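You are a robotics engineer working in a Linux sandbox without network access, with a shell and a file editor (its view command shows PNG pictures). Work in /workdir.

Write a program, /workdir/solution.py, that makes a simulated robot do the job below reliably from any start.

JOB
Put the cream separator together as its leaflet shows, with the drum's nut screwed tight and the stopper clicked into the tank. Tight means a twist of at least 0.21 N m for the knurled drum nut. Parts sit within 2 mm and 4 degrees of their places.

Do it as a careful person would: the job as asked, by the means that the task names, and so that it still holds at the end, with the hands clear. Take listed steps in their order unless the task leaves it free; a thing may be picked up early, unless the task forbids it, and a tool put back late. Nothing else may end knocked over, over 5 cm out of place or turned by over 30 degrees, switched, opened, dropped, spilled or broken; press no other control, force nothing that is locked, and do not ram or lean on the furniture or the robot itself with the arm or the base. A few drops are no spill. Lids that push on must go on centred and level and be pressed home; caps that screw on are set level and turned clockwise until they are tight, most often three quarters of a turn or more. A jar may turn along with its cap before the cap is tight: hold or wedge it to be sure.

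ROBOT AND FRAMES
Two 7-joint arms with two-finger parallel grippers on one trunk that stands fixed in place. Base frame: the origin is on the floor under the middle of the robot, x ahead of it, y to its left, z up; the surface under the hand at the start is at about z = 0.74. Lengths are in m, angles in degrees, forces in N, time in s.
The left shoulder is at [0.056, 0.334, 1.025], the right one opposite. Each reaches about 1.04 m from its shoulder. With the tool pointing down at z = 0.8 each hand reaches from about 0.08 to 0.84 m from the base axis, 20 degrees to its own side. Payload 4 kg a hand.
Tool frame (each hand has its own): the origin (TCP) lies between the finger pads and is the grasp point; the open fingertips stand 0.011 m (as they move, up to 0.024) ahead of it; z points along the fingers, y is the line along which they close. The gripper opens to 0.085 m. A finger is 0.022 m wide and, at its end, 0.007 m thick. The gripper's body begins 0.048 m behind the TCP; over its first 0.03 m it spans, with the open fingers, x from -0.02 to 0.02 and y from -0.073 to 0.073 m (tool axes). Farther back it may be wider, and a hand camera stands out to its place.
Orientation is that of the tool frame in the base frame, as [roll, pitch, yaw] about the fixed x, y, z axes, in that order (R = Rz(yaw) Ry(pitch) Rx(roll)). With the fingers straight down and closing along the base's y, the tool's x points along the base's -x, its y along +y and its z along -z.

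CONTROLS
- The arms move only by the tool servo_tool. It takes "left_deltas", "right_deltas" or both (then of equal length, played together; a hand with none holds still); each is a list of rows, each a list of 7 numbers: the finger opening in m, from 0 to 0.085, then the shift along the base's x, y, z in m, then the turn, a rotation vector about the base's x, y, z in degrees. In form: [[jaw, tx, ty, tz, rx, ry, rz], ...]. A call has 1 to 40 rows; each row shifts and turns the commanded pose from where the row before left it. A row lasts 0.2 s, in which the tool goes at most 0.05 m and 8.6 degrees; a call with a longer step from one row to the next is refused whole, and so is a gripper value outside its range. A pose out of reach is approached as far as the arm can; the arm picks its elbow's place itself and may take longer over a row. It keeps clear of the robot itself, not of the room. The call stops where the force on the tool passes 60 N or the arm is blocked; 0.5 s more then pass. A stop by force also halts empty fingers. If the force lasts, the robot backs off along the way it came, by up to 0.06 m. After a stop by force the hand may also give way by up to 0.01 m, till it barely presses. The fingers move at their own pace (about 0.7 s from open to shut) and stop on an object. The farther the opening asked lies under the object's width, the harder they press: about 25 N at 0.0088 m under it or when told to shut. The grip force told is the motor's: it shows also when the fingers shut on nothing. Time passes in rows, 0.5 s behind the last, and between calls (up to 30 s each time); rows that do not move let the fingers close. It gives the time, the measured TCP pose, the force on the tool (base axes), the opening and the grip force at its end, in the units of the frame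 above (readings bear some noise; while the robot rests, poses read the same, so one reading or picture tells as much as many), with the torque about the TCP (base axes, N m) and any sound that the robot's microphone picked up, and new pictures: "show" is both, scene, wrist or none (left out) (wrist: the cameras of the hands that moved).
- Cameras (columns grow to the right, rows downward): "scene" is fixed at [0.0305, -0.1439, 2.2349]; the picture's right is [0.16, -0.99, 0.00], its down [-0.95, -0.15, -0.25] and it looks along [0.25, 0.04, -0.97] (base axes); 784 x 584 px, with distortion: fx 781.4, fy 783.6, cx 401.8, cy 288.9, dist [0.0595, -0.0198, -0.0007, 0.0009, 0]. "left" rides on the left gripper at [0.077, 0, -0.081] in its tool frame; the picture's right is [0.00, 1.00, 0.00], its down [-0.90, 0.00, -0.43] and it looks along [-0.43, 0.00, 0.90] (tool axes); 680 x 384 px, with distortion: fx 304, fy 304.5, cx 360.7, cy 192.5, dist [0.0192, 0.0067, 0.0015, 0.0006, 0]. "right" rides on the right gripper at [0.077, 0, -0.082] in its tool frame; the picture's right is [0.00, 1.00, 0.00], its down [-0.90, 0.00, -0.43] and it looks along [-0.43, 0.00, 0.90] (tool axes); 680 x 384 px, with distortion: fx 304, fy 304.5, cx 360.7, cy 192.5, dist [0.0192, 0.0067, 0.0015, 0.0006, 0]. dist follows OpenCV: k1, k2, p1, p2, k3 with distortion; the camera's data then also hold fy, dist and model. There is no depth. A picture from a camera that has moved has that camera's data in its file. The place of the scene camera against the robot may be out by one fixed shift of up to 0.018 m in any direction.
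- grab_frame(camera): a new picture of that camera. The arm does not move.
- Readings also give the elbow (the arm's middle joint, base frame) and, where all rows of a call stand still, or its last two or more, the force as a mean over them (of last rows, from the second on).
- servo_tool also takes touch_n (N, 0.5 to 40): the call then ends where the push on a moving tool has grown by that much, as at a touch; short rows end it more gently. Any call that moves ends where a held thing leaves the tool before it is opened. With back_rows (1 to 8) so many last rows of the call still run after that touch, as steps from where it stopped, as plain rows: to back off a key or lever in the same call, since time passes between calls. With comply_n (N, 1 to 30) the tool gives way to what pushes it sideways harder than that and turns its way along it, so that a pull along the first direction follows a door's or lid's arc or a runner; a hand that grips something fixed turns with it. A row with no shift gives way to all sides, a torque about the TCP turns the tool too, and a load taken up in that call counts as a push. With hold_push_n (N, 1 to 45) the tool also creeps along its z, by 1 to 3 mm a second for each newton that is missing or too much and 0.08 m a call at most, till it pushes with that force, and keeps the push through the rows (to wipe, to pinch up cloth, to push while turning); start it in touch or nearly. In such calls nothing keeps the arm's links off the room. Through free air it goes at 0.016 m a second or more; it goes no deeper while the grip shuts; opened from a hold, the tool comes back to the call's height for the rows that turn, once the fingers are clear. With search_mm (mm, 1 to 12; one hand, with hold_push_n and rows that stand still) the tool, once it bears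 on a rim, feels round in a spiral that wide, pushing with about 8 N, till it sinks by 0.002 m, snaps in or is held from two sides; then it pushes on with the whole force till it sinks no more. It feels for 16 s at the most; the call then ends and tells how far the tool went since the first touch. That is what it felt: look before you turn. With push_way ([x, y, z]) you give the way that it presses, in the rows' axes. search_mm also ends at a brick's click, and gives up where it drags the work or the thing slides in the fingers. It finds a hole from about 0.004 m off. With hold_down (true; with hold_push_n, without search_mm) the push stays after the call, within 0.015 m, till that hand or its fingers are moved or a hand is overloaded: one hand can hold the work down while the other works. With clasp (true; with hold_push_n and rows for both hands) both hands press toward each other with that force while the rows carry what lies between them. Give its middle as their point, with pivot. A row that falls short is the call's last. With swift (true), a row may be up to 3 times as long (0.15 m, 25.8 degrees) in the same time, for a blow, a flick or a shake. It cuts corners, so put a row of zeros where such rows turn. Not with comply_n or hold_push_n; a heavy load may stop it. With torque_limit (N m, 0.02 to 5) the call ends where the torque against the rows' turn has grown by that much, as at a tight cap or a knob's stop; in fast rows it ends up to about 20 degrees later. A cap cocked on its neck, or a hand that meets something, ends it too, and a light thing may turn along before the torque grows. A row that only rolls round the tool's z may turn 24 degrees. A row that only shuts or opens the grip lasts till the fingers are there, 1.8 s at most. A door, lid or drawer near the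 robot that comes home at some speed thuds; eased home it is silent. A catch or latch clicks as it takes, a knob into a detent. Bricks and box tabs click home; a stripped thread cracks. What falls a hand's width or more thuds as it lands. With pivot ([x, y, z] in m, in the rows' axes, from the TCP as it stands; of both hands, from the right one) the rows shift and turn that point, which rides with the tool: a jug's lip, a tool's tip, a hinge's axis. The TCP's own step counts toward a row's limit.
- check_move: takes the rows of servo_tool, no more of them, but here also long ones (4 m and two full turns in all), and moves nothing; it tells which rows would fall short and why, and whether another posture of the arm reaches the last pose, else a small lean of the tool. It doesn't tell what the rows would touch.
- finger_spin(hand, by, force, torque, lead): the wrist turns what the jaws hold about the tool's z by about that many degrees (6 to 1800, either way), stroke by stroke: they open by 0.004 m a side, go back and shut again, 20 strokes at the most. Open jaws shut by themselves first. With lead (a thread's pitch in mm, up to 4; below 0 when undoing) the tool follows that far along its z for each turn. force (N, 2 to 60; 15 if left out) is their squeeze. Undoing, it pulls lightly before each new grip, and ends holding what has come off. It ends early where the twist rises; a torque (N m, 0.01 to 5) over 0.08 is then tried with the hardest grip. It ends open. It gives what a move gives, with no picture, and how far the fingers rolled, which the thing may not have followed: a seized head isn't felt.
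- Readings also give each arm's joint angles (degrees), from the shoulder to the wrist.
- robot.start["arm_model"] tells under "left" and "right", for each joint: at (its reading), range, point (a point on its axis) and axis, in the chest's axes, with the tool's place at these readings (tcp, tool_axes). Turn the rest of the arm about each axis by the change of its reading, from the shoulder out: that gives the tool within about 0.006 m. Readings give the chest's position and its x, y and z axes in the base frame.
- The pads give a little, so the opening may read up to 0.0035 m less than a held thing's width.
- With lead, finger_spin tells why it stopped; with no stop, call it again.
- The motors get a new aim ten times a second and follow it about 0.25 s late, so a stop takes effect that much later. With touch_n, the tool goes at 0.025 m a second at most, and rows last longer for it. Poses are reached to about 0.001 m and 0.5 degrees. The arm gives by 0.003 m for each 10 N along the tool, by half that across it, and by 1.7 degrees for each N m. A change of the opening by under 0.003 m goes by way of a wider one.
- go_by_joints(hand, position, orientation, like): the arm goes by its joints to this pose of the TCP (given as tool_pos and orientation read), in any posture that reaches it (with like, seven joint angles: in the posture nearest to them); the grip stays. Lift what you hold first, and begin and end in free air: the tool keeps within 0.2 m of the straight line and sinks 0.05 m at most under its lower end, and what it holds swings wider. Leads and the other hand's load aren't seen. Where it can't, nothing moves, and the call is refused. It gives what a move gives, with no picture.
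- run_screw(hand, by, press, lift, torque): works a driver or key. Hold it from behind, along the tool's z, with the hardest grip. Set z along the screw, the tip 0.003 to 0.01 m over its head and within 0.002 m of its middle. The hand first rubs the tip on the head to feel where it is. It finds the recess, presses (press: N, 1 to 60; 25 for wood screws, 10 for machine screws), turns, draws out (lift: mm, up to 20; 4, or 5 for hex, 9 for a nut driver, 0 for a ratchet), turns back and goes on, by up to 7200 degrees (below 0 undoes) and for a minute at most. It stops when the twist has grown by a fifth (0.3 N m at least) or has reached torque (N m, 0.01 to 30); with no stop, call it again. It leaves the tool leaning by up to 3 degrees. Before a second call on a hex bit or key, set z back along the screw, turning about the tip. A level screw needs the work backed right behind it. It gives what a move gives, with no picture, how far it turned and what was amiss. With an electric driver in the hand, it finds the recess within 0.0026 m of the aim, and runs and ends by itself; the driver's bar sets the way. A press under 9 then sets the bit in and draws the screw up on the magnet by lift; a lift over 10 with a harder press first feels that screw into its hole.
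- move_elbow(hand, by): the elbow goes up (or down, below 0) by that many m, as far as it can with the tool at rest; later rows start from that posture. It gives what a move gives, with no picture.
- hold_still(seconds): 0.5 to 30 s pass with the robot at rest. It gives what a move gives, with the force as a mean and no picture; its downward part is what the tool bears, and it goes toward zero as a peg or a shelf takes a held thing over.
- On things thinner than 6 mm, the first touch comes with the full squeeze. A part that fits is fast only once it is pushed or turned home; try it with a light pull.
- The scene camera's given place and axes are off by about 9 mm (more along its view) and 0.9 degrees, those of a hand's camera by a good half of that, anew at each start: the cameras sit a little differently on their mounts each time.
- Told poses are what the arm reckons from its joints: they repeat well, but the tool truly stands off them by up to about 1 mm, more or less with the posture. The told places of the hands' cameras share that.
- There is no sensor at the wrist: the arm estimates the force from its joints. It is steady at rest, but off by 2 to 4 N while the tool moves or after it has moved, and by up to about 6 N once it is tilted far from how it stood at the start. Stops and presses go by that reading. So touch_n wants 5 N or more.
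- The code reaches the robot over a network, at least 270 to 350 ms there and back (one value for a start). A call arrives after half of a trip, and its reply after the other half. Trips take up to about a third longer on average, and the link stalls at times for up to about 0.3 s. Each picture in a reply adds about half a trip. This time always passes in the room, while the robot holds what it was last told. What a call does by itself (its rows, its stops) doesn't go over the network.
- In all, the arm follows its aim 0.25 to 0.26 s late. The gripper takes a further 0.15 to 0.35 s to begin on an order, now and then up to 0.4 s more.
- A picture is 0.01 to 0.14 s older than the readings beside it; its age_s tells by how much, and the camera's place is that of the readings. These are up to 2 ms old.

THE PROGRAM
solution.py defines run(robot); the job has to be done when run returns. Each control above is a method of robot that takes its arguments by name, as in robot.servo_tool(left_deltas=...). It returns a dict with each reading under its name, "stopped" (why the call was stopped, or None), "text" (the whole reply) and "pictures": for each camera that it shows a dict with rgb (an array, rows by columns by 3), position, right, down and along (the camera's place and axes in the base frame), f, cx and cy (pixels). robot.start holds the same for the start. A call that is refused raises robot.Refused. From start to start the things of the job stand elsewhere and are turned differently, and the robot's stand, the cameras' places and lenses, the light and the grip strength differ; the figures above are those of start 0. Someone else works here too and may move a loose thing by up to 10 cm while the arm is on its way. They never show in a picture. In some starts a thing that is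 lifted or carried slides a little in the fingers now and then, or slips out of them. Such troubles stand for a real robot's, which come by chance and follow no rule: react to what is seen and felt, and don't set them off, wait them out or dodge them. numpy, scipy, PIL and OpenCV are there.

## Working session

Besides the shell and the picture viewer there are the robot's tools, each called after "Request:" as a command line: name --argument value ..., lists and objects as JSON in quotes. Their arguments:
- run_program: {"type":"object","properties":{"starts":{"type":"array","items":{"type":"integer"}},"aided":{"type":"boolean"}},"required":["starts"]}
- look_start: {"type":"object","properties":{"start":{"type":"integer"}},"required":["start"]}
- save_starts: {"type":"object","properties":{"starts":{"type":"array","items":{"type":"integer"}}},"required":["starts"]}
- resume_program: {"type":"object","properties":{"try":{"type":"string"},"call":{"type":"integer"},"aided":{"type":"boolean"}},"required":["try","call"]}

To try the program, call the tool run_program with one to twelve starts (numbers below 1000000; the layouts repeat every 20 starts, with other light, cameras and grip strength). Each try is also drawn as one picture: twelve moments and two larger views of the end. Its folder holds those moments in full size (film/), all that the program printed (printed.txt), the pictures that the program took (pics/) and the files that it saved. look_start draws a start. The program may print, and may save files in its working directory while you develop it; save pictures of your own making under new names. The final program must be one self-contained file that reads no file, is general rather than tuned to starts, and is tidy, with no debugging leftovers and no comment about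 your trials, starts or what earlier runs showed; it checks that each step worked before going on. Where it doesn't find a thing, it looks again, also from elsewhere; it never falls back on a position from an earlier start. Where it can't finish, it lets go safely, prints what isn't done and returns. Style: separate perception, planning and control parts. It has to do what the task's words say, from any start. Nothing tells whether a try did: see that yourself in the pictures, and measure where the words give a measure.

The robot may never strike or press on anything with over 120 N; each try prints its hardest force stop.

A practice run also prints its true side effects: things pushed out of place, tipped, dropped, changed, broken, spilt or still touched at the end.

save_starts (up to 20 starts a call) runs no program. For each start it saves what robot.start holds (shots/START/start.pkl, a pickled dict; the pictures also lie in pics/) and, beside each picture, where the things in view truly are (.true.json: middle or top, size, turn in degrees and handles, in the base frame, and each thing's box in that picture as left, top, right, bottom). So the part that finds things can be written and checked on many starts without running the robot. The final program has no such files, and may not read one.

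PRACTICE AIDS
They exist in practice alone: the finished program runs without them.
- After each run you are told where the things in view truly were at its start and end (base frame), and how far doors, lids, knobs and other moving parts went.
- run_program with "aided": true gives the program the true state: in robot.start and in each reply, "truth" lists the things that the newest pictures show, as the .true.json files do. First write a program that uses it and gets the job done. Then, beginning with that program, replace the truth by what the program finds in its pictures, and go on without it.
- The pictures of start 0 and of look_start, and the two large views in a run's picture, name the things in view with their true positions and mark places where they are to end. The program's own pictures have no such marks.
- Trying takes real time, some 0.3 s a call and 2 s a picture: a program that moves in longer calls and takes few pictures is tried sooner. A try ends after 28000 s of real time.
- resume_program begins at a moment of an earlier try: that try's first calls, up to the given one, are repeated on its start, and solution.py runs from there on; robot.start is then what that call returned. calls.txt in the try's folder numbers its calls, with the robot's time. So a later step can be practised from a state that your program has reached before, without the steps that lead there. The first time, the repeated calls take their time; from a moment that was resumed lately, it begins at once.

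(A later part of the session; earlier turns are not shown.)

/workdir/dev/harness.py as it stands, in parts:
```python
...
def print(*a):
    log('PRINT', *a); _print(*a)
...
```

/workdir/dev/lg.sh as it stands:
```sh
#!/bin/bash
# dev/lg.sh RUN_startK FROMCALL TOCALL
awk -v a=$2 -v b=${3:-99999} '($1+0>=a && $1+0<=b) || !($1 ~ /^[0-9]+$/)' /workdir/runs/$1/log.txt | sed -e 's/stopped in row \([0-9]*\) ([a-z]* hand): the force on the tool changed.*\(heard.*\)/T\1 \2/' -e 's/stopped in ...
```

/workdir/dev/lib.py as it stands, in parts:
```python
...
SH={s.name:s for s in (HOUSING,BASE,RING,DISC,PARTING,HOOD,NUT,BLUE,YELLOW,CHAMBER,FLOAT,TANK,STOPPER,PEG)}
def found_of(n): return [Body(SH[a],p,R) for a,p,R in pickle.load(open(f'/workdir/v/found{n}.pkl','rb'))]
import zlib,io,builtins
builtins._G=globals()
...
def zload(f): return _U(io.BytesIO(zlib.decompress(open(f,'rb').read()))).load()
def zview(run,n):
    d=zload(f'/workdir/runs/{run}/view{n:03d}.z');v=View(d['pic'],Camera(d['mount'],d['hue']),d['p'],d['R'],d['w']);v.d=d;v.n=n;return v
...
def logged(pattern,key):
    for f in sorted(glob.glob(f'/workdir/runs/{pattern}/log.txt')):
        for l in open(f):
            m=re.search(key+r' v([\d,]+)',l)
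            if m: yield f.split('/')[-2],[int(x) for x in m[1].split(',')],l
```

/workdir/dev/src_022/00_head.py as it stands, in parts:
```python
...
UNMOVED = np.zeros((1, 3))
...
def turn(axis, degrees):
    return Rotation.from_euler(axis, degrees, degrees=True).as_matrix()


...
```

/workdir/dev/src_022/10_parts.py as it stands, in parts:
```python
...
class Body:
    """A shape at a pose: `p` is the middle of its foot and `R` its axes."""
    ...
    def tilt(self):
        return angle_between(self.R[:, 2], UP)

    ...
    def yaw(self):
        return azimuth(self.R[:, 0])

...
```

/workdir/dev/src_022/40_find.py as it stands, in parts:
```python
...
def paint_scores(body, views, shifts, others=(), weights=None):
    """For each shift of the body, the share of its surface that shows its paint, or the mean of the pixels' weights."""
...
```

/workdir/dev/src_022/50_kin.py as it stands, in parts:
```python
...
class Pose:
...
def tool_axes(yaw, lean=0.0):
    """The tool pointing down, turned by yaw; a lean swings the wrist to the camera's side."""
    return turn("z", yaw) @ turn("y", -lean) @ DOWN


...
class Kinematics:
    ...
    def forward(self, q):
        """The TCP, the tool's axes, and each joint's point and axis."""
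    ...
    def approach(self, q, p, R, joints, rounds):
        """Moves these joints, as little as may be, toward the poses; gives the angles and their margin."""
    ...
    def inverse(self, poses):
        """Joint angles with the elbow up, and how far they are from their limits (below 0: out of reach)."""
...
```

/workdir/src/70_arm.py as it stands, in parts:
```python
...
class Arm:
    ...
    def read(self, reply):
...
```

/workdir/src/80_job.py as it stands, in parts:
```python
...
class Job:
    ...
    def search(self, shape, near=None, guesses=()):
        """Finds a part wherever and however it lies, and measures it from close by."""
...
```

```bash
cd /workdir; cat > dev/sm.sh <<'E'
#!/bin/bash
# short story of a log: dev/sm.sh RUN_startK from to
W=${W:-150} /workdir/dev/lg.sh $1 $2 $3 | grep "INJECT\|PRINT\|measure\|find_fallen\|choose\|set_aside\|STEP\|find_set_down\|lower"
E
chmod +x dev/sm.sh; dev/sm.sh 023_start119 215 449
```

```text
219 655 lower False from [-0.7 -0.4 27. ] to [ 0.6 -10.2 7. ] q3 -14
227 675 lower False from [ 0.1 0.5 27.4] to [-4.3 1. 4. ] q3 -17
228 677 PRINT milk tank: it doesn't go down to its place; trying again
236 704 find_fallen v104,105,106 milk tank [ 558.7 -120.2 772. ] tilt34.9 yaw-45.0 m0.81 err[-0.6 0. 0. ] ttilt35 cpu126
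240 724 measure v107,108,109 milk tank [ 558.6 -119.7 772. ] tilt34.9 yaw-45.0 m0.81 err[-0.8 0.4 -0. ] ttilt35 bot739.345245319852
240 724 choose milk tank right cost0.9 lean9 yaw148>195 to[483.9 -40.2 937. ] tt0
251 754 lower True from [ 0.6 0.4 27.6] to [0.1 0.9 0.4] q3 12
253 757 find_set_down v114 milk tank [483.8 -39.3 937. ] tilt0.1 yaw-0.1 m0.76 err[-0.3 -1.2 0. ] ttilt0 d[-0. 0.4 0. ] ok
253 757 === STEP 15 stopper cpu131
253 757 choose stopper right cost0.4 lean-0 yaw135>165 to[483.9 -40.2 948. ] tt0
254 777 PRINT stopper: it isn't where it was; trying again
259 791 find_fallen v116,117,118 stopper [ 548.7 -302.8 755.6] tilt93.0 yaw178.2 m0.75 err[-0.7 -0.4 -0.4] ttilt93 cpu152
262 807 measure v119,120,121 stopper [ 548.2 -302.8 757.4] tilt93.5 yaw178.0 m0.76 err[-1.3 -0.3 0.9] ttilt93 bot740.3650360425592
262 807 choose None
262 807 choose None
262 807 choose None
262 807 choose None
262 807 choose None
262 807 set_aside None cpu155
262 807 choose stopper right cost0.9 lean3 yaw176>-45 to[ 540.8 -320.8 757. ] tt93
262 807 choose None
262 807 choose None
262 807 choose None
262 807 choose None
262 807 set_aside None cpu156
262 807 choose stopper right cost1.8 lean27 yaw-4>180 to[ 557.6 -280. 757. ] tt93
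262 807 choose None
262 807 choose None
262 807 choose None
262 807 choose None
262 807 set_aside None cpu158
262 807 choose stopper right cost0.6 lean3 yaw176>-90 to[ 500. -337.6 757. ] tt93
262 807 choose None
262 807 choose None
262 807 choose None
262 807 choose None
262 807 set_aside None cpu160
262 807 choose stopper right cost0.8 lean3 yaw176>45 to[ 540.8 -239.2 757. ] tt93
262 807 choose stopper right cost6.6 lean33 yaw45>135 to[ 500. -280. 740.] tt0
262 807 choose stopper right cost0.4 lean-0 yaw195>225 to[483.9 -40.2 948. ] tt0
262 807 set_aside stopper right cost6.6 lean33 yaw45>135 to[ 500. -280. 740.] tt0 cpu169
275 854 lower True from [-0.4 0.1 40. ] to [0.1 0. 0.8] q3 34
281 868 find_fallen v126,127,128 stopper [ 546.1 -245.1 757.3] tilt92.7 yaw40.0 m0.59 err[ 2.3 -1.7 1.5] ttilt93 cpu195
284 902 measure v129,130,131 stopper [ 545.3 -244.5 754.6] tilt91.7 yaw39.2 m0.58 err[ 2.1 -1.7 -0.2] ttilt93 bot738.1546803006266
284 902 choose stopper right cost4.5 lean37 yaw42>165 to[483.9 -40.2 948. ] tt0
284 902 choose stopper right cost6.9 lean32 yaw42>135 to[ 500. -280. 740.] tt0
284 902 choose stopper right cost0.4 lean-0 yaw-75>-45 to[483.9 -40.2 948. ] tt0
284 902 set_aside stopper right cost6.9 lean32 yaw42>135 to[ 500. -280. 740.] tt0 cpu207
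285 922 choose stopper right cost4.3 lean37 yaw42>165 to[483.9 -40.2 948. ] tt0
285 922 choose stopper right cost6.7 lean32 yaw42>135 to[ 500. -280. 740.] tt0
285 922 choose stopper right cost0.4 lean-0 yaw135>165 to[483.9 -40.2 948. ] tt0
285 922 set_aside stopper right cost6.7 lean32 yaw42>135 to[ 500. -280. 740.] tt0 cpu223
299 969 lower True from [-0.8 0.1 40.1] to [ 0. -0.1 -1.6] q3 68
301 973 find_set_down v138 stopper [ 499.8 -279.2 740. ] tilt0.2 yaw-45.0 m0.75 err[-0.3 0.7 -0.3] ttilt0 d[-0.2 0.8 -0. ] ok
301 973 choose stopper right cost0.4 lean-0 yaw90>120 to[483.9 -40.2 948. ] tt0
303 992 PRINT stopper: it isn't where it was; trying again
308 1004 find_fallen v140,141,142 stopper [ 597.5 -273.2 757.3] tilt93.4 yaw6.6 m0.80 err[0.9 0.8 0.9] ttilt93 cpu240
312 1023 measure v143,144,145 stopper [ 597.5 -273.2 757.6] tilt93.3 yaw6.5 m0.81 err[0.9 0.6 1.3] ttilt93 bot740.8821539303743
312 1023 choose None
312 1023 choose None
312 1023 choose None
312 1023 choose None
312 1023 choose None
312 1023 set_aside None cpu242
312 1023 choose stopper right cost0.7 lean-3 yaw191>135 to[ 540.8 -320.8 756.8] tt93
312 1023 choose None
312 1023 choose None
312 1023 choose None
312 1023 choose None
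312 1023 set_aside None cpu244
312 1023 choose stopper right cost0.4 lean-3 yaw191>180 to[ 557.7 -280. 756.8] tt93
312 1023 choose None
312 1023 choose None
312 1023 choose None
312 1023 choose None
312 1023 set_aside None cpu245
312 1023 choose stopper right cost0.9 lean-3 yaw191>90 to[ 500. -337.7 756.8] tt93
312 1023 choose None
312 1023 choose None
312 1023 choose None
312 1023 choose None
312 1023 set_aside None cpu247
312 1023 choose stopper right cost0.5 lean-3 yaw191>225 to[ 540.8 -239.2 756.8] tt93
312 1023 choose stopper right cost6.9 lean33 yaw45>135 to[ 500. -280. 740.] tt0
312 1023 choose stopper right cost0.4 lean-0 yaw-75>-45 to[483.9 -40.2 948. ] tt0
312 1023 set_aside stopper right cost6.9 lean33 yaw45>135 to[ 500. -280. 740.] tt0 cpu255
327 1070 lower True from [ 0.6 -0.5 39.6] to [-0.2 -0.6 1.1] q3 12
333 1085 find_fallen v150,151,152 stopper [ 542.1 -241.3 757.4] tilt92.7 yaw36.6 m0.80 err[0.7 1.5 1.6] ttilt93 cpu272
336 1109 measure v153,154,155 stopper [ 542.3 -241.6 757.2] tilt92.8 yaw36.8 m0.79 err[1. 1.1 1.4] ttilt93 bot740.5389506249921
336 1109 choose stopper right cost4.1 lean38 yaw44>165 to[483.9 -40.2 948. ] tt0
336 1109 choose stopper right cost6.6 lean33 yaw44>135 to[ 500. -280. 740.] tt0
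336 1109 choose stopper right cost0.4 lean-0 yaw180>210 to[483.9 -40.2 948. ] tt0
336 1109 set_aside stopper right cost6.6 lean33 yaw44>135 to[ 500. -280. 740.] tt0 cpu283
342 1139 PRINT stopper: it has slid in the fingers; trying again
350 1166 find_fallen v159,160,161 stopper [ 542.9 -240. 756.5] tilt92.4 yaw38.0 m0.59 err[ 3. -1.6 1.1] ttilt93 cpu302
354 1197 measure v162,163,164 stopper [ 540. -237. 757.3] tilt92.7 yaw38.3 m0.61 err[1.4 0.1 1.5] ttilt93 bot740.6271994050113
354 1197 choose stopper right cost4.2 lean38 yaw44>165 to[483.9 -40.2 948. ] tt0
354 1197 choose stopper right cost6.7 lean33 yaw44>135 to[ 500. -280. 740.] tt0
354 1197 choose stopper right cost0.4 lean-0 yaw150>180 to[483.9 -40.2 948. ] tt0
354 1197 set_aside stopper right cost6.7 lean33 yaw44>135 to[ 500. -280. 740.] tt0 cpu312
364 1227 PRINT stopper: it has slid in the fingers; trying again
371 1250 find_fallen v167,168,169 stopper [ 539.8 -235.1 758.3] tilt93.7 yaw38.4 m0.79 err[0.7 1.6 1.5] ttilt93 cpu318
374 1264 measure v170,171,172 stopper [ 539.6 -235.7 758.4] tilt93.6 yaw38.2 m0.77 err[0.3 1.1 1.8] ttilt93 bot741.2464814556166
374 1264 choose stopper right cost4.5 lean39 yaw43>165 to[483.9 -40.2 948. ] tt0
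374 1264 choose stopper right cost7.0 lean34 yaw43>135 to[ 500. -280. 740.] tt0
374 1264 choose stopper right cost0.4 lean-0 yaw195>225 to[483.9 -40.2 948. ] tt0
374 1264 set_aside stopper right cost7.0 lean34 yaw43>135 to[ 500. -280. 740.] tt0 cpu327
388 1309 lower True from [-0.5 -0. 40.1] to [ 0.2 -0.2 0.8] q3 69
390 1313 find_set_down v177 stopper [ 500.7 -280.1 740. ] tilt0.3 yaw-45.0 m0.77 err[-0.5 0.7 -0.3] ttilt0 d[ 0.7 -0.1 -0. ] ok
390 1313 choose stopper right cost0.4 lean-0 yaw90>120 to[483.9 -40.2 948. ] tt0
396 1339 INJECT stopper 0 20 [ 499.4 -260.8 846.8]
398 1350 PRINT stopper: it has slipped out of the fingers; trying again
403 1362 find_fallen v180,181,182 stopper [ 477.6 -272.4 757.1] tilt93.1 yaw8.5 m0.80 err[0.4 0.6 1. ] ttilt93 cpu348
407 1381 measure v183,184,185 stopper [ 477.9 -272.3 758. ] tilt93.3 yaw8.5 m0.81 err[0.7 0.6 1.7] ttilt93 bot741.2659435833032
407 1381 choose None
407 1381 choose None
407 1381 choose None
407 1381 choose None
407 1381 choose None
407 1381 set_aside None cpu352
407 1381 choose stopper right cost0.8 lean12 yaw187>135 to[ 540.8 -320.8 756.8] tt93
407 1381 choose None
407 1381 choose None
407 1381 choose None
407 1381 choose None
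407 1381 set_aside None cpu353
407 1381 choose stopper right cost0.6 lean12 yaw187>180 to[ 557.7 -280. 756.8] tt93
407 1381 choose None
407 1381 choose None
407 1381 choose None
407 1381 choose None
407 1381 set_aside None cpu354
407 1381 choose stopper right cost0.9 lean12 yaw187>90 to[ 500. -337.7 756.8] tt93
407 1381 choose None
407 1381 choose None
407 1381 choose None
407 1381 choose None
407 1381 set_aside None cpu356
407 1381 choose stopper right cost0.7 lean12 yaw187>225 to[ 540.8 -239.2 756.8] tt93
407 1381 choose stopper right cost6.5 lean33 yaw45>135 to[ 500. -280. 740.] tt0
407 1381 choose stopper right cost0.4 lean-0 yaw150>180 to[483.9 -40.2 948. ] tt0
407 1381 set_aside stopper right cost6.5 lean33 yaw45>135 to[ 500. -280. 740.] tt0 cpu364
420 1423 lower True from [-0.2 -0.2 39.5] to [-0.1 -0.6 1.4] q3 14
426 1439 find_fallen v190,191,192 stopper [ 530.6 -230.5 756. ] tilt91.8 yaw58.9 m0.77 err[0.6 1.9 1.2] ttilt93 cpu372
429 1454 measure v193,194,195 stopper [ 530.3 -231.2 756.6] tilt92.6 yaw55.7 m0.78 err[0.3 1.2 1. ] ttilt93 bot740.0292416777419
429 1454 choose stopper right cost3.9 lean38 yaw47>165 to[483.9 -40.2 948. ] tt0
444 1497 lower True from [ 0.1 1.1 27.6] to [0.4 0.6 0.9] q3 19
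446 1501 find_set_down v200 stopper [484.7 -38.5 947.9] tilt0.3 yaw-15.1 m0.74 err[-0.6 -0.5 -1.4] ttilt0 d[ 0.9 1.2 -0.1] ok
446 1501 PRINT FAILED stopper the stopper couldn't be put in its place
```

View /workdir/runs/023_start119/film.png

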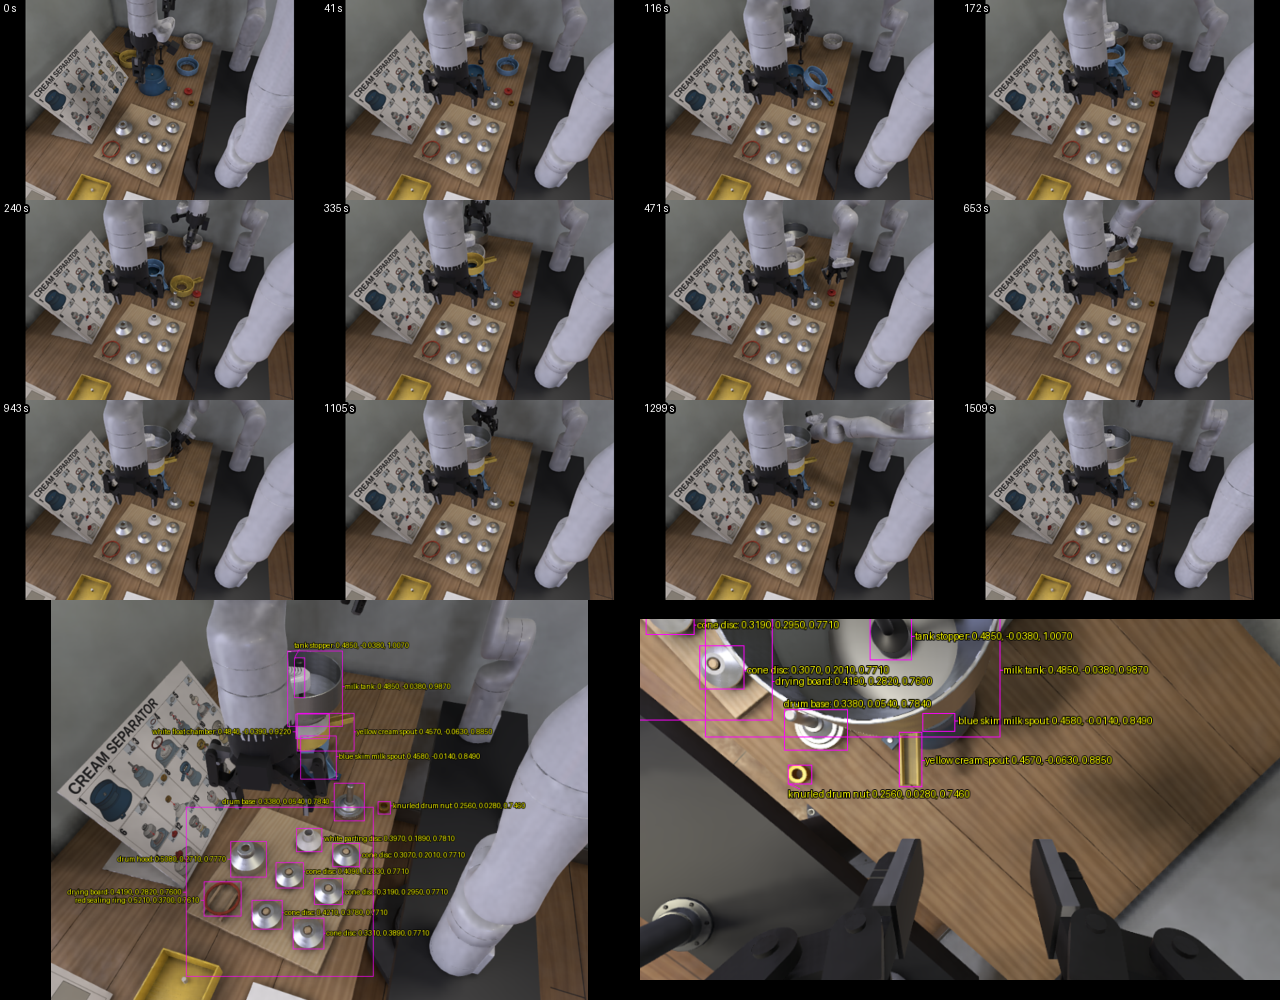

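```bash
cd /workdir; grep -h INJECT runs/023_start11[179]/log.txt runs/023_start109/log.txt | cut -c11-70 | paste - - - | cut -c1-190; W=125 dev/sm.sh 023_start119 170 219 | grep -v "choose None"; echo; W=125 dev/sm.sh 023_start108 | grep -v "choose None"; echo;  W=125 dev/sm.sh 023_start111 235 | grep -v "choose None"
```

```text
INJECT blue spout 3 25 [ 431.1 -122.1  926. ]	INJECT yellow spout 2 14 [ 540.3 -143.2  901.4]	INJECT float chamber 8 19 [ 449.3 -177.   946.5]
INJECT float 8 15 [ 447.9  -13.6 1011.8]	INJECT milk tank 17 25 [ 606.9 -104.4 1009.5]	INJECT stopper 3 37 [ 539.5 -273.1  936.3]
INJECT blue spout 20 25 [469.6 -87.1 947.2]	INJECT yellow spout 2 18 [ 484.5 -281.7  884. ]	INJECT float chamber 9 18 [ 431.1 -249.5  950.2]
INJECT float 4 15 [ 611.4 -155.9  966.5]	INJECT milk tank 9 20 [ 586.2 -271.7 1013.3]	INJECT stopper 6 25 [ 476.8 -317.6 1011.6]
INJECT blue spout 21 25 [479.3 -39.4 947.8]	INJECT yellow spout 16 24 [486.4 -66.2 947. ]	INJECT float chamber 14 20 [ 452.9 -106.2  954.3]
INJECT float 1 14 [286.9 -42.2 876.4]	INJECT milk tank 16 24 [ 533.9  -97.7 1017.2]	INJECT stopper 0 20 [ 499.4 -260.8  846.8]
INJECT blue spout 14 28 [543.1  14.1 943.9]	INJECT yellow spout 10 15 [630.5 -15.3 947.1]	INJECT float chamber 10 16 [592.1 -77.1 931. ]
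INJECT float 3 13 [490.9  37.9 912.5]	INJECT milk tank 11 21 [ 701.9 -158.4  962.3]	INJECT stopper 3 22 [ 610.7 -318.4  891.8]
174 520 INJECT milk tank 16 24 [ 533.9 -97.7 1017.2]
176 528 PRINT milk tank: it has slipped out of the fingers; trying again
181 542 find_fallen v82,83,84 milk tank [ 513.5 -102. 822. ] tilt80.9 yaw-62.7 m0.68 err[-0.1 0. -0.1] ttilt81 cpu103
185 560 measure v85,86,87 milk tank [ 513.9 -101.9 821.5] tilt80.6 yaw-62.7 m0.71 err[ 0.1 0.1 -0.3] ttilt81 bot739.682553017
185 560 choose milk tank right cost2.7 lean46 yaw119>195 to[483.9 -40.2 937. ] tt0
186 566 PRINT milk tank: it isn't where it was; trying again
191 580 find_fallen v89,90,91 milk tank [ 555.9 -118.8 774.7] tilt38.0 yaw-45.0 m0.76 err[-0.3 0.4 0.1] ttilt38 cpu111
194 596 measure v92,93,94 milk tank [ 555.6 -119. 774.2] tilt38.0 yaw-45.0 m0.79 err[-0.6 0.4 -0.4] ttilt38 bot739.1670345977
194 596 choose milk tank right cost1.0 lean-13 yaw-45>-0 to[483.9 -40.2 937. ] tt0
207 628 lower False from [ 0.7 0.2 27.7] to [ 1.1 -0.9 8.7] q3 -15
212 637 lower False from [-0.3 -0.7 26.1] to [ 0.8 -2.1 8.6] q3 -15
219 655 lower False from [-0.7 -0.4 27. ] to [ 0.6 -10.2 7. ] q3 -14

 18 66 === STEP 0 drum base cpu32
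 18 66 choose drum base right cost0.9 lean-8 yaw-90>270 to[634.2 -40.1 815. ] tt0
 23 107 INJECT drum base 8 12 [624.1 -29.6 887.6]
 25 113 PRINT drum base: it has slipped out of the fingers; trying again
 30 126 find_fallen v21,22,23 drum base [ 744. -205.7 777.2] tilt111.1 yaw-109.2 m0.72 err[ 2.3 -2.4 -1.7] ttilt112 cpu37
 33 140 measure v24,25,26 drum base [ 742.3 -203.4 779.7] tilt111.8 yaw-109.0 m0.67 err[ 0.6 -0.3 0.2] ttilt112 bot739.596964
 33 140 set_aside None cpu39
 33 140 PRINT FAILED drum base there is no way to take the drum base

237 736 measure v106,107,108 stopper [ 538.1 -281.7 757.5] tilt93.3 yaw-35.0 m0.80 err[ 0.6 -0.7 1.2] ttilt93 bot740.72566027
237 736 choose stopper right cost2.5 lean38 yaw-46>210 to[533.6 10. 948. ] tt0
244 759 INJECT stopper 3 37 [ 539.5 -273.1 936.3]
246 770 PRINT stopper: it has slipped out of the fingers; trying again
252 789 find_fallen v111,112,113 stopper [ 556.3 -105.9 757.2] tilt94.4 yaw-12.6 m0.64 err[ 0.1 -2.5 -0.3] ttilt93 cpu195
255 824 measure v114,115,116 stopper [ 555.9 -106.6 758.1] tilt94.5 yaw-12.8 m0.63 err[ 0.1 -2.2 0.5] ttilt93 bot739.01953028
255 824 set_aside None cpu206
255 824 choose stopper right cost6.4 lean40 yaw163>135 to[ 540.7 -280.7 759. ] tt95
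255 824 choose stopper right cost4.5 lean35 yaw-45>135 to[ 500. -240. 740.] tt0
255 824 choose stopper right cost0.7 lean-15 yaw150>165 to[533.6 10. 948. ] tt0
255 824 set_aside stopper right cost4.5 lean35 yaw-45>135 to[ 500. -240. 740.] tt0 cpu222
261 864 PRINT stopper: the fingers met something on their way down; trying again
267 884 find_fallen v118,119,120 stopper [ 554.3 -108.5 765.5] tilt97.5 yaw-27.3 m0.75 err[-0.1 -1. 4.9] ttilt93 cpu229
270 904 measure v121,122,123 stopper [ 555.8 -106.8 757.8] tilt93.7 yaw-34.2 m0.72 err[ 0.6 -0.3 1.1] ttilt93 bot740.43554829
270 904 set_aside None cpu242
270 904 PRINT FAILED stopper there is no way to take the stopper
```

```bash
cd /workdir; W=125 dev/sm.sh 023_start116 85 150 | grep -v "choose None\|find_fallen"; echo; W=125 dev/sm.sh 023_start118 30 210 | grep -v "choose None\|find_fallen"
```

```text
 88 265 lower True from [ 0.2 -0.3 89. ] to [ 0.2 -0.5 13.6] q3 9
 90 269 find_set_down v44 sealing ring [534.2 9.6 828.9] tilt0.1 yaw14.8 m0.62 err[ 0.3 -1.4 0.3] ttilt0 d[ 0.1 -0.2 0.2] ok
 90 269 === STEP 2 cone disc cpu48
 90 269 choose cone disc left cost0.3 lean-0 yaw225>210 to[533.7 9.7 836. ] tt0
 96 284 INJECT cone disc 8 11 [534.1 9.8 946. ]
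 98 289 PRINT cone disc: it has slipped out of the fingers; trying again
106 322 measure v50,51,52 cone disc [528.4 13.2 891.9] tilt47.5 yaw-24.9 m0.70 err[ 0.3 -0.4 1. ] ttilt48 bot871.040830500408
106 322 choose cone disc right cost3.2 lean-29 yaw-26>-0 to[533.7 9.7 836. ] tt0
121 357 lower True from [-0.7 0.6 80. ] to [-0.2 1.2 5.8] q3 20
123 360 find_set_down v57 cone disc [534.9 10. 836.3] tilt0.1 yaw-0.2 m0.68 err[-0.1 0. 0.7] ttilt0 d[1.7 0.5 0.3] ok
123 360 === STEP 3 cone disc cpu63
123 360 choose cone disc left cost1.7 lean10 yaw150>105 to[533.7 9.7 839.5] tt0
132 382 INJECT cone disc 14 17 [534.1 9.8 946. ]
134 388 PRINT cone disc: it sits badly in the fingers; trying again
143 427 measure v63,64,65 cone disc [417.3 156.6 766.2] tilt176.3 yaw29.9 m0.65 err[ 0.9 -0.5 2.8] ttilt180 bot750.3562191675
143 427 choose cone disc right cost9.4 lean-72 yaw152>255 to[ 480. -360. 764.7] tt60
143 427 choose cone disc right cost0.7 lean-0 yaw225>-75 to[533.7 9.7 839.5] tt0
143 427 set_aside cone disc right cost9.4 lean-72 yaw152>255 to[ 480. -360. 764.7] tt60 cpu78
145 439 PRINT cone disc: the hand was stopped on its way; trying again

 32 128 lower True from [-0.4 0.8 40.9] to [ 0.1 -0. -0. ] q3 30
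 34 132 find_set_down v23 drum base [483.7 -40. 815. ] tilt0.2 yaw15.2 m0.82 err[-0.4 -0.2 0.3] ttilt0 d[-0.2 -0.4 -0. ] ok
 34 132 === STEP 1 sealing ring cpu36
 34 132 choose sealing ring left cost0.8 lean-0 yaw120>75 to[484. -39.4 828.7] tt0
 43 152 INJECT sealing ring 12 15 [484.1 -39.1 948. ]
 45 158 PRINT sealing ring: it has slipped out of the fingers; trying again
 54 189 measure v29,30,31 sealing ring [472.7 -32.3 830.9] tilt15.2 yaw0.9 m0.85 err[0.1 1. 0.2] ttilt17 bot822.0702748575786
 54 189 choose sealing ring left cost0.4 lean-11 yaw105>120 to[484. -39.4 828.7] tt0
 56 196 PRINT sealing ring: the fingers met something on their way down; trying again
 62 221 measure v36,37,38 sealing ring [472.5 -32.4 830.7] tilt14.9 yaw137.3 m0.85 err[0. 0.9 0. ] ttilt17 bot822.03161518553
 62 221 choose sealing ring left cost0.5 lean-10 yaw198>210 to[484. -39.4 828.7] tt0
 64 229 PRINT sealing ring: the fingers met something on their way down; trying again
 70 254 measure v43,44,45 sealing ring [472.5 -32.2 830.9] tilt15.0 yaw1.2 m0.84 err[-0. 1.1 0.2] ttilt17 bot822.212949506600
 70 254 choose sealing ring left cost0.4 lean10 yaw15>15 to[484. -39.4 828.7] tt0
 73 262 PRINT sealing ring: the fingers met something on their way down; trying again
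 81 290 measure v50,51,52 sealing ring [472.5 -32.4 831.1] tilt15.0 yaw1.5 m0.85 err[-0. 1. 0.5] ttilt17 bot822.4274385415493
 81 290 choose sealing ring left cost0.4 lean-13 yaw121>120 to[484. -39.4 828.7] tt0
 87 303 PRINT sealing ring: the fingers met something on their way down; trying again
 93 328 measure v57,58,59 sealing ring [472.7 -32.4 830.7] tilt15.1 yaw137.3 m0.84 err[0.2 1. 0.1] ttilt17 bot821.95857239426
 93 328 choose sealing ring left cost0.3 lean-14 yaw168>180 to[484. -39.4 828.7] tt0
102 344 PRINT sealing ring: it has slipped out of the fingers; trying again
111 381 measure v65,66,67 sealing ring [484.4 -38.8 827.2] tilt0.0 m0.66 err[ 11.4 -10.8 -4.3] ttilt29 bot827.1891967080635
111 381 === STEP 2 cone disc cpu77
111 381 choose cone disc left cost1.3 lean18 yaw150>75 to[484. -39.4 836. ] tt0
120 400 INJECT cone disc 16 20 [479.6 -32.2 947.5]
122 407 PRINT cone disc: it has slipped out of the fingers; trying again
130 435 measure v73,74,75 cone disc [414.9 56.7 756. ] tilt175.9 yaw168.2 m0.74 err[-0.2 1.2 1.6] ttilt179 bot740.06758258234
130 435 set_aside None cpu85
130 435 choose cone disc right cost6.7 lean-41 yaw123>156 to[ 800.4 -320.4 755.9] tt176
130 435 set_aside None cpu97
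130 435 choose cone disc right cost8.0 lean-41 yaw108>186 to[ 800.5 -320. 755.9] tt176
130 435 set_aside None cpu105
130 435 choose cone disc right cost6.7 lean-41 yaw123>156 to[ 800.4 -360.4 755.9] tt176
130 435 set_aside None cpu123
130 435 choose cone disc right cost7.4 lean-41 yaw123>156 to[ 740.4 -300.4 755.9] tt176
130 435 choose cone disc right cost10.5 lean-71 yaw113>-30 to[ 740. -300. 764.7] tt60
130 435 choose cone disc right cost0.8 lean-0 yaw225>255 to[484. -39.4 836. ] tt0
130 435 set_aside cone disc right cost10.5 lean-71 yaw113>-30 to[ 740. -300. 764.7] tt60 cpu154
140 499 lower True from [ 0. -0. 40.7] to [ 0.7 -0.1 6.4] q3 23
149 526 measure v83,84,85 cone disc [ 740.8 -300.5 757. ] tilt177.3 yaw82.6 m0.77 err[ 0.5 -0.3 2.5] ttilt180 bot741.36385162
149 526 set_aside None cpu163
149 526 choose cone disc right cost2.2 lean42 yaw-37>-47 to[ 800.3 -320.3 755.6] tt177
149 526 set_aside None cpu169
149 526 choose cone disc right cost2.1 lean42 yaw-52>-17 to[ 800.4 -320. 755.6] tt177
149 526 set_aside None cpu171
149 526 choose cone disc right cost5.3 lean-42 yaw143>223 to[ 800.3 -319.7 755.6] tt177
149 526 set_aside None cpu173
149 526 choose cone disc right cost1.9 lean42 yaw-37>-47 to[ 800.3 -360.3 755.6] tt177
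149 526 set_aside None cpu182
149 526 choose cone disc right cost3.1 lean43 yaw-67>-32 to[ 800.4 -360. 755.6] tt177
149 526 set_aside None cpu184
149 526 choose cone disc right cost4.6 lean-43 yaw172>117 to[ 800. -360.4 755.6] tt177
149 526 set_aside None cpu186
149 526 choose cone disc right cost1.9 lean42 yaw-37>-47 to[ 800.3 -400.3 755.6] tt177
149 526 choose cone disc right cost7.2 lean-72 yaw133>-30 to[ 740. -300. 764.7] tt60
149 526 choose cone disc right cost0.0 lean-0 yaw195>225 to[484. -39.4 836. ] tt0
149 526 set_aside cone disc right cost7.2 lean-72 yaw133>-30 to[ 740. -300. 764.7] tt60 cpu197
162 588 lower True from [-0. -0.4 40.4] to [ 0.5 0.6 -1.4] q3 21
171 617 measure v93,94,95 cone disc [ 797.4 -397.5 755.9] tilt177.4 yaw-55.0 m0.75 err[-0.3 0.7 1.5] ttilt180 bot740.37909949
171 617 set_aside None cpu205
171 617 choose cone disc right cost2.1 lean-44 yaw109>167 to[ 800. -320.3 755.6] tt177
171 617 set_aside None cpu207
171 617 choose cone disc right cost1.8 lean-45 yaw124>137 to[ 799.8 -320.2 755.6] tt177
171 617 set_aside None cpu210
171 617 choose cone disc right cost3.6 lean-44 yaw94>153 to[ 800. -360.3 755.6] tt177
171 617 set_aside None cpu215
171 617 choose cone disc right cost1.8 lean-44 yaw109>122 to[ 799.8 -360.2 755.6] tt177
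171 617 set_aside None cpu218
171 617 choose cone disc right cost4.4 lean-46 yaw139>108 to[ 799.7 -360. 755.6] tt177
171 617 set_aside None cpu221
171 617 choose cone disc right cost1.8 lean-44 yaw109>122 to[ 799.8 -400.2 755.6] tt177
171 617 set_aside None cpu225
171 617 choose cone disc right cost2.9 lean-46 yaw139>108 to[ 799.7 -400. 755.6] tt177
171 617 set_aside None cpu228
171 617 choose cone disc right cost4.6 lean-44 yaw109>167 to[ 740. -300.3 755.6] tt177
171 617 set_aside None cpu232
171 617 choose cone disc right cost1.9 lean-45 yaw124>137 to[ 739.8 -300.2 755.6] tt177
171 617 set_aside None cpu235
171 617 choose cone disc right cost4.2 lean-46 yaw139>108 to[ 739.7 -300. 755.6] tt177
171 617 set_aside None cpu238
171 617 PRINT FAILED cone disc there is no way to take the cone disc
171 617 === STEP 3 cone disc cpu239
171 617 choose cone disc left cost2.3 lean18 yaw180>210 to[484. -39.4 839.5] tt0
180 671 INJECT cone disc 3 16 [368.4 208.8 883.4]
182 676 PRINT cone disc: it has slipped out of the fingers; trying again
191 708 measure v101,102,103 cone disc [367.9 221.5 763.4] tilt31.4 yaw-173.4 m0.78 err[-39.9 -9.4 -1.3] ttilt0 bot748.837072
191 708 choose cone disc right cost1.8 lean12 yaw-6>-60 to[484. -39.4 839.5] tt0
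206 745 lower True from [ 0.6 0.1 77.4] to [ 0.7 -0.6 13.5] q3 -26
208 749 find_set_down v108 cone disc [484.6 -39.7 847.3] tilt1.3 yaw135.2 m0.73 err[ 170.5 -174.5 83.7] ttilt0 d[0.8 0. 7.8] 
```

```bash
cd /workdir; export OMP_NUM_THREADS=1 OPENBLAS_NUM_THREADS=1; W=140 dev/lg.sh 023_start119 299 303; sed -n 300,304p runs/023_start119/calls.txt; cat > dev/t43.py <<'E'
# how far does the tool stray in swings (joint interpolation)?
exec(open('/workdir/dev/lib.py').read())
job=zload('/workdir/runs/023_start119/state15.z')[0]
k=job.arms[1].kinematics
v=zview('023_start119',138);pose=Pose(v.tool_p,v.tool_R);print(pose.p,pose.lean)
for pose in (pose,Pose(np.array([.5,-.05,1.]),tool_axes(-90)),Pose(np.array([.6,-.3,.85]),tool_axes(-60,20))):
  q0=k.inverse([pose])[0][0]
  for sw in (-40,-15,55,70,90):
    q=q0.copy()
    for s in np.linspace(q0[2],sw,20):
        q[2]=s;q=k.approach(q[None],pose.p[None],pose.R[None],[0,1,3,4,5,6],6)[0][0]
    Q=q+np.linspace(0,1,11)[:,None]*(q0-q);p,R=k.forward(Q)[:2]
    d=(p-pose.p)*1000;print(sw,q,d[np.linalg.norm(d,axis=1).argmax()])
E
python dev/t43.py
```

```text
299 969 right [ 489.5 -268.4 844.2] w19.5 T18
299 969 lower True from [-0.8 0.1 40.1] to [ 0. -0.1 -1.6] q3 68
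300 971 jaw 45 w45.3 [ 489.5 -268.5 844.2] f [0.6 1.6 0. ]
301 973 find_set_down v138 stopper [ 499.8 -279.2 740. ] tilt0.2 yaw-45.0 m0.75 err[-0.3 0.7 -0.3] ttilt0 d[-0.2 0.8 -0. ] ok
301 973 choose stopper right cost0.4 lean-0 yaw90>120 to[483.9 -40.2 948. ] tt0
302 988 go_by_joints right {} [ 490. -268. 904.] w45.3 
303 992 refind v139 None d
303 992 PRINT stopper: it isn't where it was; trying again
300 971.2 s servo_tool
301 973.2 s servo_tool
302 987.5 s go_by_joints
303 991.5 s servo_tool
304 992.9 s servo_tool
[ 0.5 -0.3  0.9] 61.80116978284079
-40 [  18.9   47.2  -40.   124.4   86.7   90.8 -166.1] [ -8.2  -6.5 -19.2]
-15 [  36.    40.1  -15.   125.    82.3   72.8 -164.2] [-2.9 -3.3 -7.2]
55 [  84.2   51.    55.   126.8   56.8   26.8 -141.9] [ -9.8 -11.8 -13.5]
70 [  91.3   61.2   70.   127.    22.3   16.6 -108. ] [-41.6 -37.4 -35.4]
90 [ 95.8  80.4  90.  127.2 -52.9  26.2 -34. ] [-130.9  -90.8  -58.5]
-40 [ 11.   36.5 -40.   72.   22.9  79.3  40.5] [-11.1  -4.1 -21.9]
-15 [ 23.8  32.  -15.   72.7   8.1  76.4  51.5] [-2.9 -1.9 -7.2]
55 [ 61.4  38.   55.   74.5 -30.5  82.6  81.3] [-2.1 -4.6 -8.5]
70 [ 66.6  43.6  70.   74.7 -40.5  87.9  88.5] [ -4.2 -11.6 -18.1]
90 [ 69.6  54.1  90.   74.8 -55.   98.8  97.9] [ -8.1 -28.8 -34.8]
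-40 [ -9.5  46.5 -40.   91.2  57.   61.5  66.1] [-31.5   1.2 -31.6]
-15 [  4.6  40.6 -15.   91.9  39.1  50.3  78.3] [-10.3  -0.7 -11. ]
55 [ 45.4  49.4  55.   93.7 -28.5  46.6 133.2] [-13.4  -7.4 -12.9]
70 [ 51.   57.2  70.   93.9 -44.8  54.  145.7] [-30.4 -20.  -26.2]
90 [ 54.4  71.2  90.   94.  -63.9  70.1 158. ] [-65.6 -50.1 -45.6]
```

```bash
cd /workdir; export OMP_NUM_THREADS=1 OPENBLAS_NUM_THREADS=1; cat > dev/t44.py <<'E'
# paint support of set-down / measured poses
exec(open('/workdir/dev/lib.py').read())
import collections
out=collections.defaultdict(list)
for run,ns,l in list(logged('021_start*','find_set_down'))+list(logged('023_start1*','find_set_down'))+list(logged('023_start*','measure')):
    m=re.search(r'v[\d,]+ ([a-z ]+) \[([^\]]*)\] tilt([\d.]+)(?: yaw([-\d.]+))? m([\d.]+)',l)
    if not m or float(m[3])>3 or (m[1]=='cone disc' and 'measure' not in l and len(out[m[1]])>25): continue
    b=Body(SH[m[1]],np.array(m[2].split(),float)/1000,turn('z',float(m[4] or 0)))
    if b.p[2]<.8: continue
    V=[zview(run,n) for n in ns];d=V[0].d;others=[o for o in d['stack']+d['loose'] if o is not d['part']]
    e=re.search(r'err\[([^\]]*)\]',l);bad=e and np.abs(np.array(e[1].split(),float)).max()>4
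    out[m[1]].append('%.2f%s'%(paint_scores(b,V,UNMOVED,others)[0],'!' if bad else ''))
for k,v in out.items(): print(k,*sorted(v))
E
python dev/t44.py
```

```text
Traceback (most recent call last):
  File "/workdir/dev/t44.py", line 10, in <module>
    V=[zview(run,n) for n in ns];d=V[0].d;others=[o for o in d['stack']+d['loose'] if o is not d['part']]
       ~~~~~^^^^^^^
  File "<string>", line 65, in zview
  File "<string>", line 63, in zload
  File "<string>", line 62, in persistent_load
KeyError: 'lost'
```

```bash
cd /workdir; export OMP_NUM_THREADS=1 OPENBLAS_NUM_THREADS=1; sed -i "s/^import zlib,io,builtins/SH['lost']=DISC\nimport zlib,io,builtins/" dev/lib.py; timeout 280 python dev/t44.py; W=125 dev/sm.sh 023_start110 30 215 | grep -v "choose\|find_fallen\|set_aside" | head -48
```

```text
drum base 0.71 0.71 0.71 0.71 0.71 0.71 0.71 0.71 0.71 0.72 0.72
cone disc 0.61 0.61 0.62 0.62 0.63 0.63 0.63 0.65 0.65 0.65 0.66 0.66 0.66 0.67 0.67 0.67 0.67 0.68 0.68 0.68 0.68 0.68 0.68 0.68 0.68 0.84! 0.84! 0.85 0.85!
parting disc 0.64 0.64 0.64 0.64 0.65 0.66 0.66 0.66 0.66
drum hood 0.60! 0.60! 0.60! 0.61 0.61! 0.62 0.62 0.62 0.62 0.62 0.62 0.62 0.62 0.62 0.62 0.62 0.62! 0.62! 0.62! 0.62! 0.62! 0.62! 0.63 0.63 0.64 0.64 0.64 0.64! 0.65 0.66 0.81! 0.82! 0.82! 0.82! 0.82! 0.83 0.83 0.83! 0.83! 0.83! 0.83! 0.83! 0.84 0.84 0.84 0.84 0.84 0.84 0.84 0.84 0.84 0.84 0.84 0.84 0.84! 0.84! 0.84! 0.84! 0.84! 0.84! 0.84! 0.84! 0.85 0.85 0.85 0.85 0.85! 0.85! 0.85! 0.86
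drum nut 0.72 0.72 0.73 0.73 0.73 0.76 0.76 0.76 0.76
blue spout 0.51 0.52 0.53 0.53 0.57 0.60 0.60 0.61 0.61 0.61 0.62 0.63 0.63 0.79 0.84
yellow spout 0.40 0.55 0.62 0.64 0.64 0.69 0.69 0.70 0.70 0.71 0.71 0.84
float chamber 0.59 0.62 0.64 0.64 0.64 0.64 0.64 0.64 0.64 0.64 0.65 0.66
float 0.44 0.58 0.61 0.61 0.70 0.71 0.73 0.73 0.73 0.73 0.74 0.74
milk tank 0.62 0.66 0.66 0.66 0.67 0.67 0.67 0.67 0.67 0.68 0.68 0.69
stopper 0.52 0.58 0.61 0.62 0.63 0.64 0.68 0.69 0.70 0.70 0.72 0.73 0.82
sealing ring 0.07! 0.56 0.58 0.59 0.62 0.62 0.65 0.71 0.77 0.78
 33 129 lower True from [ 0.5 0.8 40. ] to [1.5 0.5 0.8] q3 29
 35 133 find_set_down v23 drum base [483.2 10.3 815.1] tilt0.3 yaw-15.0 m0.82 err[-0.7 0.1 0.4] ttilt0 d[-0. -0.2 0.1] ok
 35 133 === STEP 1 sealing ring cpu36
 43 151 INJECT sealing ring 13 16 [483.4 10.6 948. ]
 45 157 PRINT sealing ring: it has slipped out of the fingers; trying again
 54 191 measure v29,30,31 sealing ring [484.5 9.8 830.2] tilt0.1 m0.77 err[ 0.6 -0.2 1.7] ttilt0 bot830.1669107498093
 54 191 === STEP 2 cone disc cpu45
 63 212 INJECT cone disc 5 12 [432.9 60.3 934.1]
 65 217 PRINT cone disc: it has slipped out of the fingers; trying again
 73 245 measure v37,38,39 cone disc [397. 88.7 740.1] tilt0.1 m0.85 err[-1. 0.7 0.6] ttilt0 bot740.0672638295348
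 79 261 PRINT cone disc: the fingers didn't close on it; trying again
 87 287 measure v44,45,46 cone disc [397.4 89.4 740.2] tilt0.1 m0.85 err[-0.6 0.4 0.6] ttilt0 bot740.1350820935647
 94 302 PRINT cone disc: the fingers didn't close on it; trying again
102 329 measure v51,52,53 cone disc [398.9 89. 740. ] tilt0.1 m0.84 err[-1. -0. 0.5] ttilt0 bot739.967411410323
110 348 PRINT cone disc: the fingers didn't close on it; trying again
119 377 measure v58,59,60 cone disc [399.1 89. 739.9] tilt0.1 m0.80 err[-0.9 1. 0.3] ttilt0 bot739.8225636101204
129 398 PRINT cone disc: the fingers didn't close on it; trying again
139 431 measure v65,66,67 cone disc [400.8 88.1 740.2] tilt0.1 m0.81 err[-0.2 0.1 0.6] ttilt0 bot740.1299404078937
148 446 PRINT cone disc: the fingers didn't close on it; trying again
158 479 measure v72,73,74 cone disc [400.2 87.3 740. ] tilt0.1 m0.83 err[-0.8 0.3 0.5] ttilt0 bot739.9779048959169
167 494 PRINT cone disc: the fingers didn't close on it; trying again
176 524 measure v79,80,81 cone disc [401.3 87.1 740. ] tilt0.1 m0.86 err[-0.7 0.1 0.4] ttilt0 bot739.906671285504
182 540 PRINT cone disc: the fingers met something on their way down; trying again
192 572 measure v86,87,88 cone disc [401.2 86.9 740.1] tilt0.1 m0.82 err[-0.8 -0.1 0.5] ttilt0 bot740.0096728208032
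197 582 PRINT cone disc: the fingers met something on their way down; trying again
207 615 measure v93,94,95 cone disc [401.2 87.2 739.6] tilt0.1 m0.80 err[-0.8 0.2 0. ] ttilt0 bot739.5586214294956
210 623 PRINT cone disc: the fingers met something on their way down; trying again
```

```bash
cd /workdir; W=135 dev/lg.sh 023_start110 73 215 | grep -v "find_fallen\|measure\|jaw 75\|refind\|go_by" | head -42; echo; for r in 116 118; do W=135 dev/lg.sh 023_start$r 150 460 | grep -A7 "measure.*cone disc.* 7[45][09].*tilt0" | grep -v "find_fallen\|jaw 75\|refind\|go_by" | head -24; done; grep -h "isn't where" runs/02[12]*/printed.txt runs/018*/printed.txt | sort | uniq -c
```

```text
 73 245 choose cone disc right cost0.9 lean-0 yaw-60>-60 to[483.3 10.6 836. ] tt0
 79 261 jaw 48 w50.3 [400.1 91. 768.4] f [ 3.6 0.3 23.7]
 79 261 PRINT cone disc: the fingers didn't close on it; trying again
 87 287 choose cone disc right cost0.7 lean-0 yaw-60>-60 to[483.3 10.6 836. ] tt0
 94 302 jaw 48 w50.8 [402.6 92.2 768.7] f [ 5.1 3. 24.1]
 94 302 PRINT cone disc: the fingers didn't close on it; trying again
102 329 choose cone disc right cost1.0 lean-0 yaw-60>-60 to[483.3 10.6 836. ] tt0
110 348 jaw 48 w50.3 [401.5 93. 768.6] f [ 4.1 1.2 27.8]
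110 348 PRINT cone disc: the fingers didn't close on it; trying again
119 377 choose cone disc right cost0.9 lean-0 yaw-60>-60 to[483.3 10.6 836. ] tt0
129 398 jaw 48 w50.3 [403.7 91.6 768.8] f [ 5. 3.6 24. ]
129 398 PRINT cone disc: the fingers didn't close on it; trying again
139 431 choose cone disc right cost1.0 lean-0 yaw-60>-60 to[483.3 10.6 836. ] tt0
148 446 jaw 48 w50.8 [402.9 92.3 768.6] f [ 3.9 2.8 24.6]
148 446 PRINT cone disc: the fingers didn't close on it; trying again
158 479 choose cone disc right cost0.6 lean-0 yaw-45>-45 to[483.3 10.6 836. ] tt0
167 494 jaw 48 w51.2 [404.5 91.2 768.8] f [ 3.1 4.5 25.7]
167 494 PRINT cone disc: the fingers didn't close on it; trying again
176 524 choose cone disc right cost0.8 lean-0 yaw-45>-45 to[483.3 10.6 836. ] tt0
182 540 right [401.5 88.2 763. ] w75.1 T14
182 540 PRINT cone disc: the fingers met something on their way down; trying again
192 572 choose cone disc right cost0.6 lean-0 yaw-45>-45 to[483.3 10.6 836. ] tt0
197 582 right [402.8 87.9 762.8] w75.1 T14
197 582 PRINT cone disc: the fingers met something on their way down; trying again
207 615 choose cone disc right cost0.6 lean-0 yaw-45>-45 to[483.3 10.6 836. ] tt0
210 623 right [402.4 87.5 763.5] w75.1 T14
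210 623 PRINT cone disc: the fingers met something on their way down; trying again

198 635 measure v87,88,89 cone disc [ 476.4 -345.2 740.4] tilt0.2 m0.67 err[-0.6 -0.2 0.8] ttilt0 bot740.2926753635568
198 635 choose cone disc right cost0.8 lean-0 yaw225>270 to[533.7 9.7 843. ] tt0
199 640 left {} [ 379.2 360.8 1099.3] w85.2 hardest press of base, trunk or arm so far: 61 N stops so far: 1
200 642 right {} [ 476.1 -344.9 819.7] w75.2 hardest press of base, trunk or arm so far: 61 N stops so far: 1
201 644 right {} [ 477.2 -345.5 818.9] w75.2 hardest press of base, trunk or arm so far: 61 N stops so far: 1
202 645 right {} [ 475.5 -345.5 818.8] w75.2 hardest press of base, trunk or arm so far: 61 N stops so far: 1
203 646 right {} [ 476.8 -345.2 818.9] w75.2 hardest press of base, trunk or arm so far: 61 N stops so far: 1
--
215 684 measure v94,95,96 cone disc [ 476.7 -345.1 740. ] tilt0.1 m0.76 err[-1.3 -0.1 0.5] ttilt0 bot739.9553037757713
215 684 choose cone disc right cost0.1 lean-0 yaw225>270 to[533.7 9.7 843. ] tt0
217 689 right {} [ 476.5 -344.9 818.5] w75.2 hardest press of base, trunk or arm so far: 61 N stops so far: 1
218 690 right {} [ 477.5 -345.7 820.4] w75.2 hardest press of base, trunk or arm so far: 61 N stops so far: 1
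219 691 right {} [ 475.9 -346.4 817.8] w75.2 hardest press of base, trunk or arm so far: 61 N stops so far: 1
220 692 right {} [ 476.9 -345.7 819.3] w75.2 hardest press of base, trunk or arm so far: 61 N stops so far: 1
--
231 726 measure v102,103,104 cone disc [ 473. -339.6 740.1] tilt0.1 m0.75 err[-1. -0.7 0.6] ttilt0 bot740.1022960750032
231 726 choose cone disc right cost0.1 lean0 yaw150>195 to[533.7 9.7 843. ] tt0
233 731 right {} [ 473. -339.7 818.9] w75.2 hardest press of base, trunk or arm so far: 61 N stops so far: 1
233 731 PRINT cone disc: it isn't where it was; trying again
234 732 right {} [ 472.9 -339.7 819.2] w75.2 hardest press of base, trunk or arm so far: 61 N stops so far: 1
--
241 757 measure v109,110,111 cone disc [ 541.7 -354.7 740. ] tilt0.1 m0.76 err[-0.3 0.3 0.5] ttilt0 bot739.9695787414364
241 757 choose cone disc right cost1.0 lean-0 yaw30>75 to[533.7 9.7 843. ] tt0
243 767 right {} [ 542.5 -355. 819.3] w75.2 hardest press of base, trunk or arm so far: 61 N stops so far: 1
      1 drum hood: it isn't where it was; trying again
```

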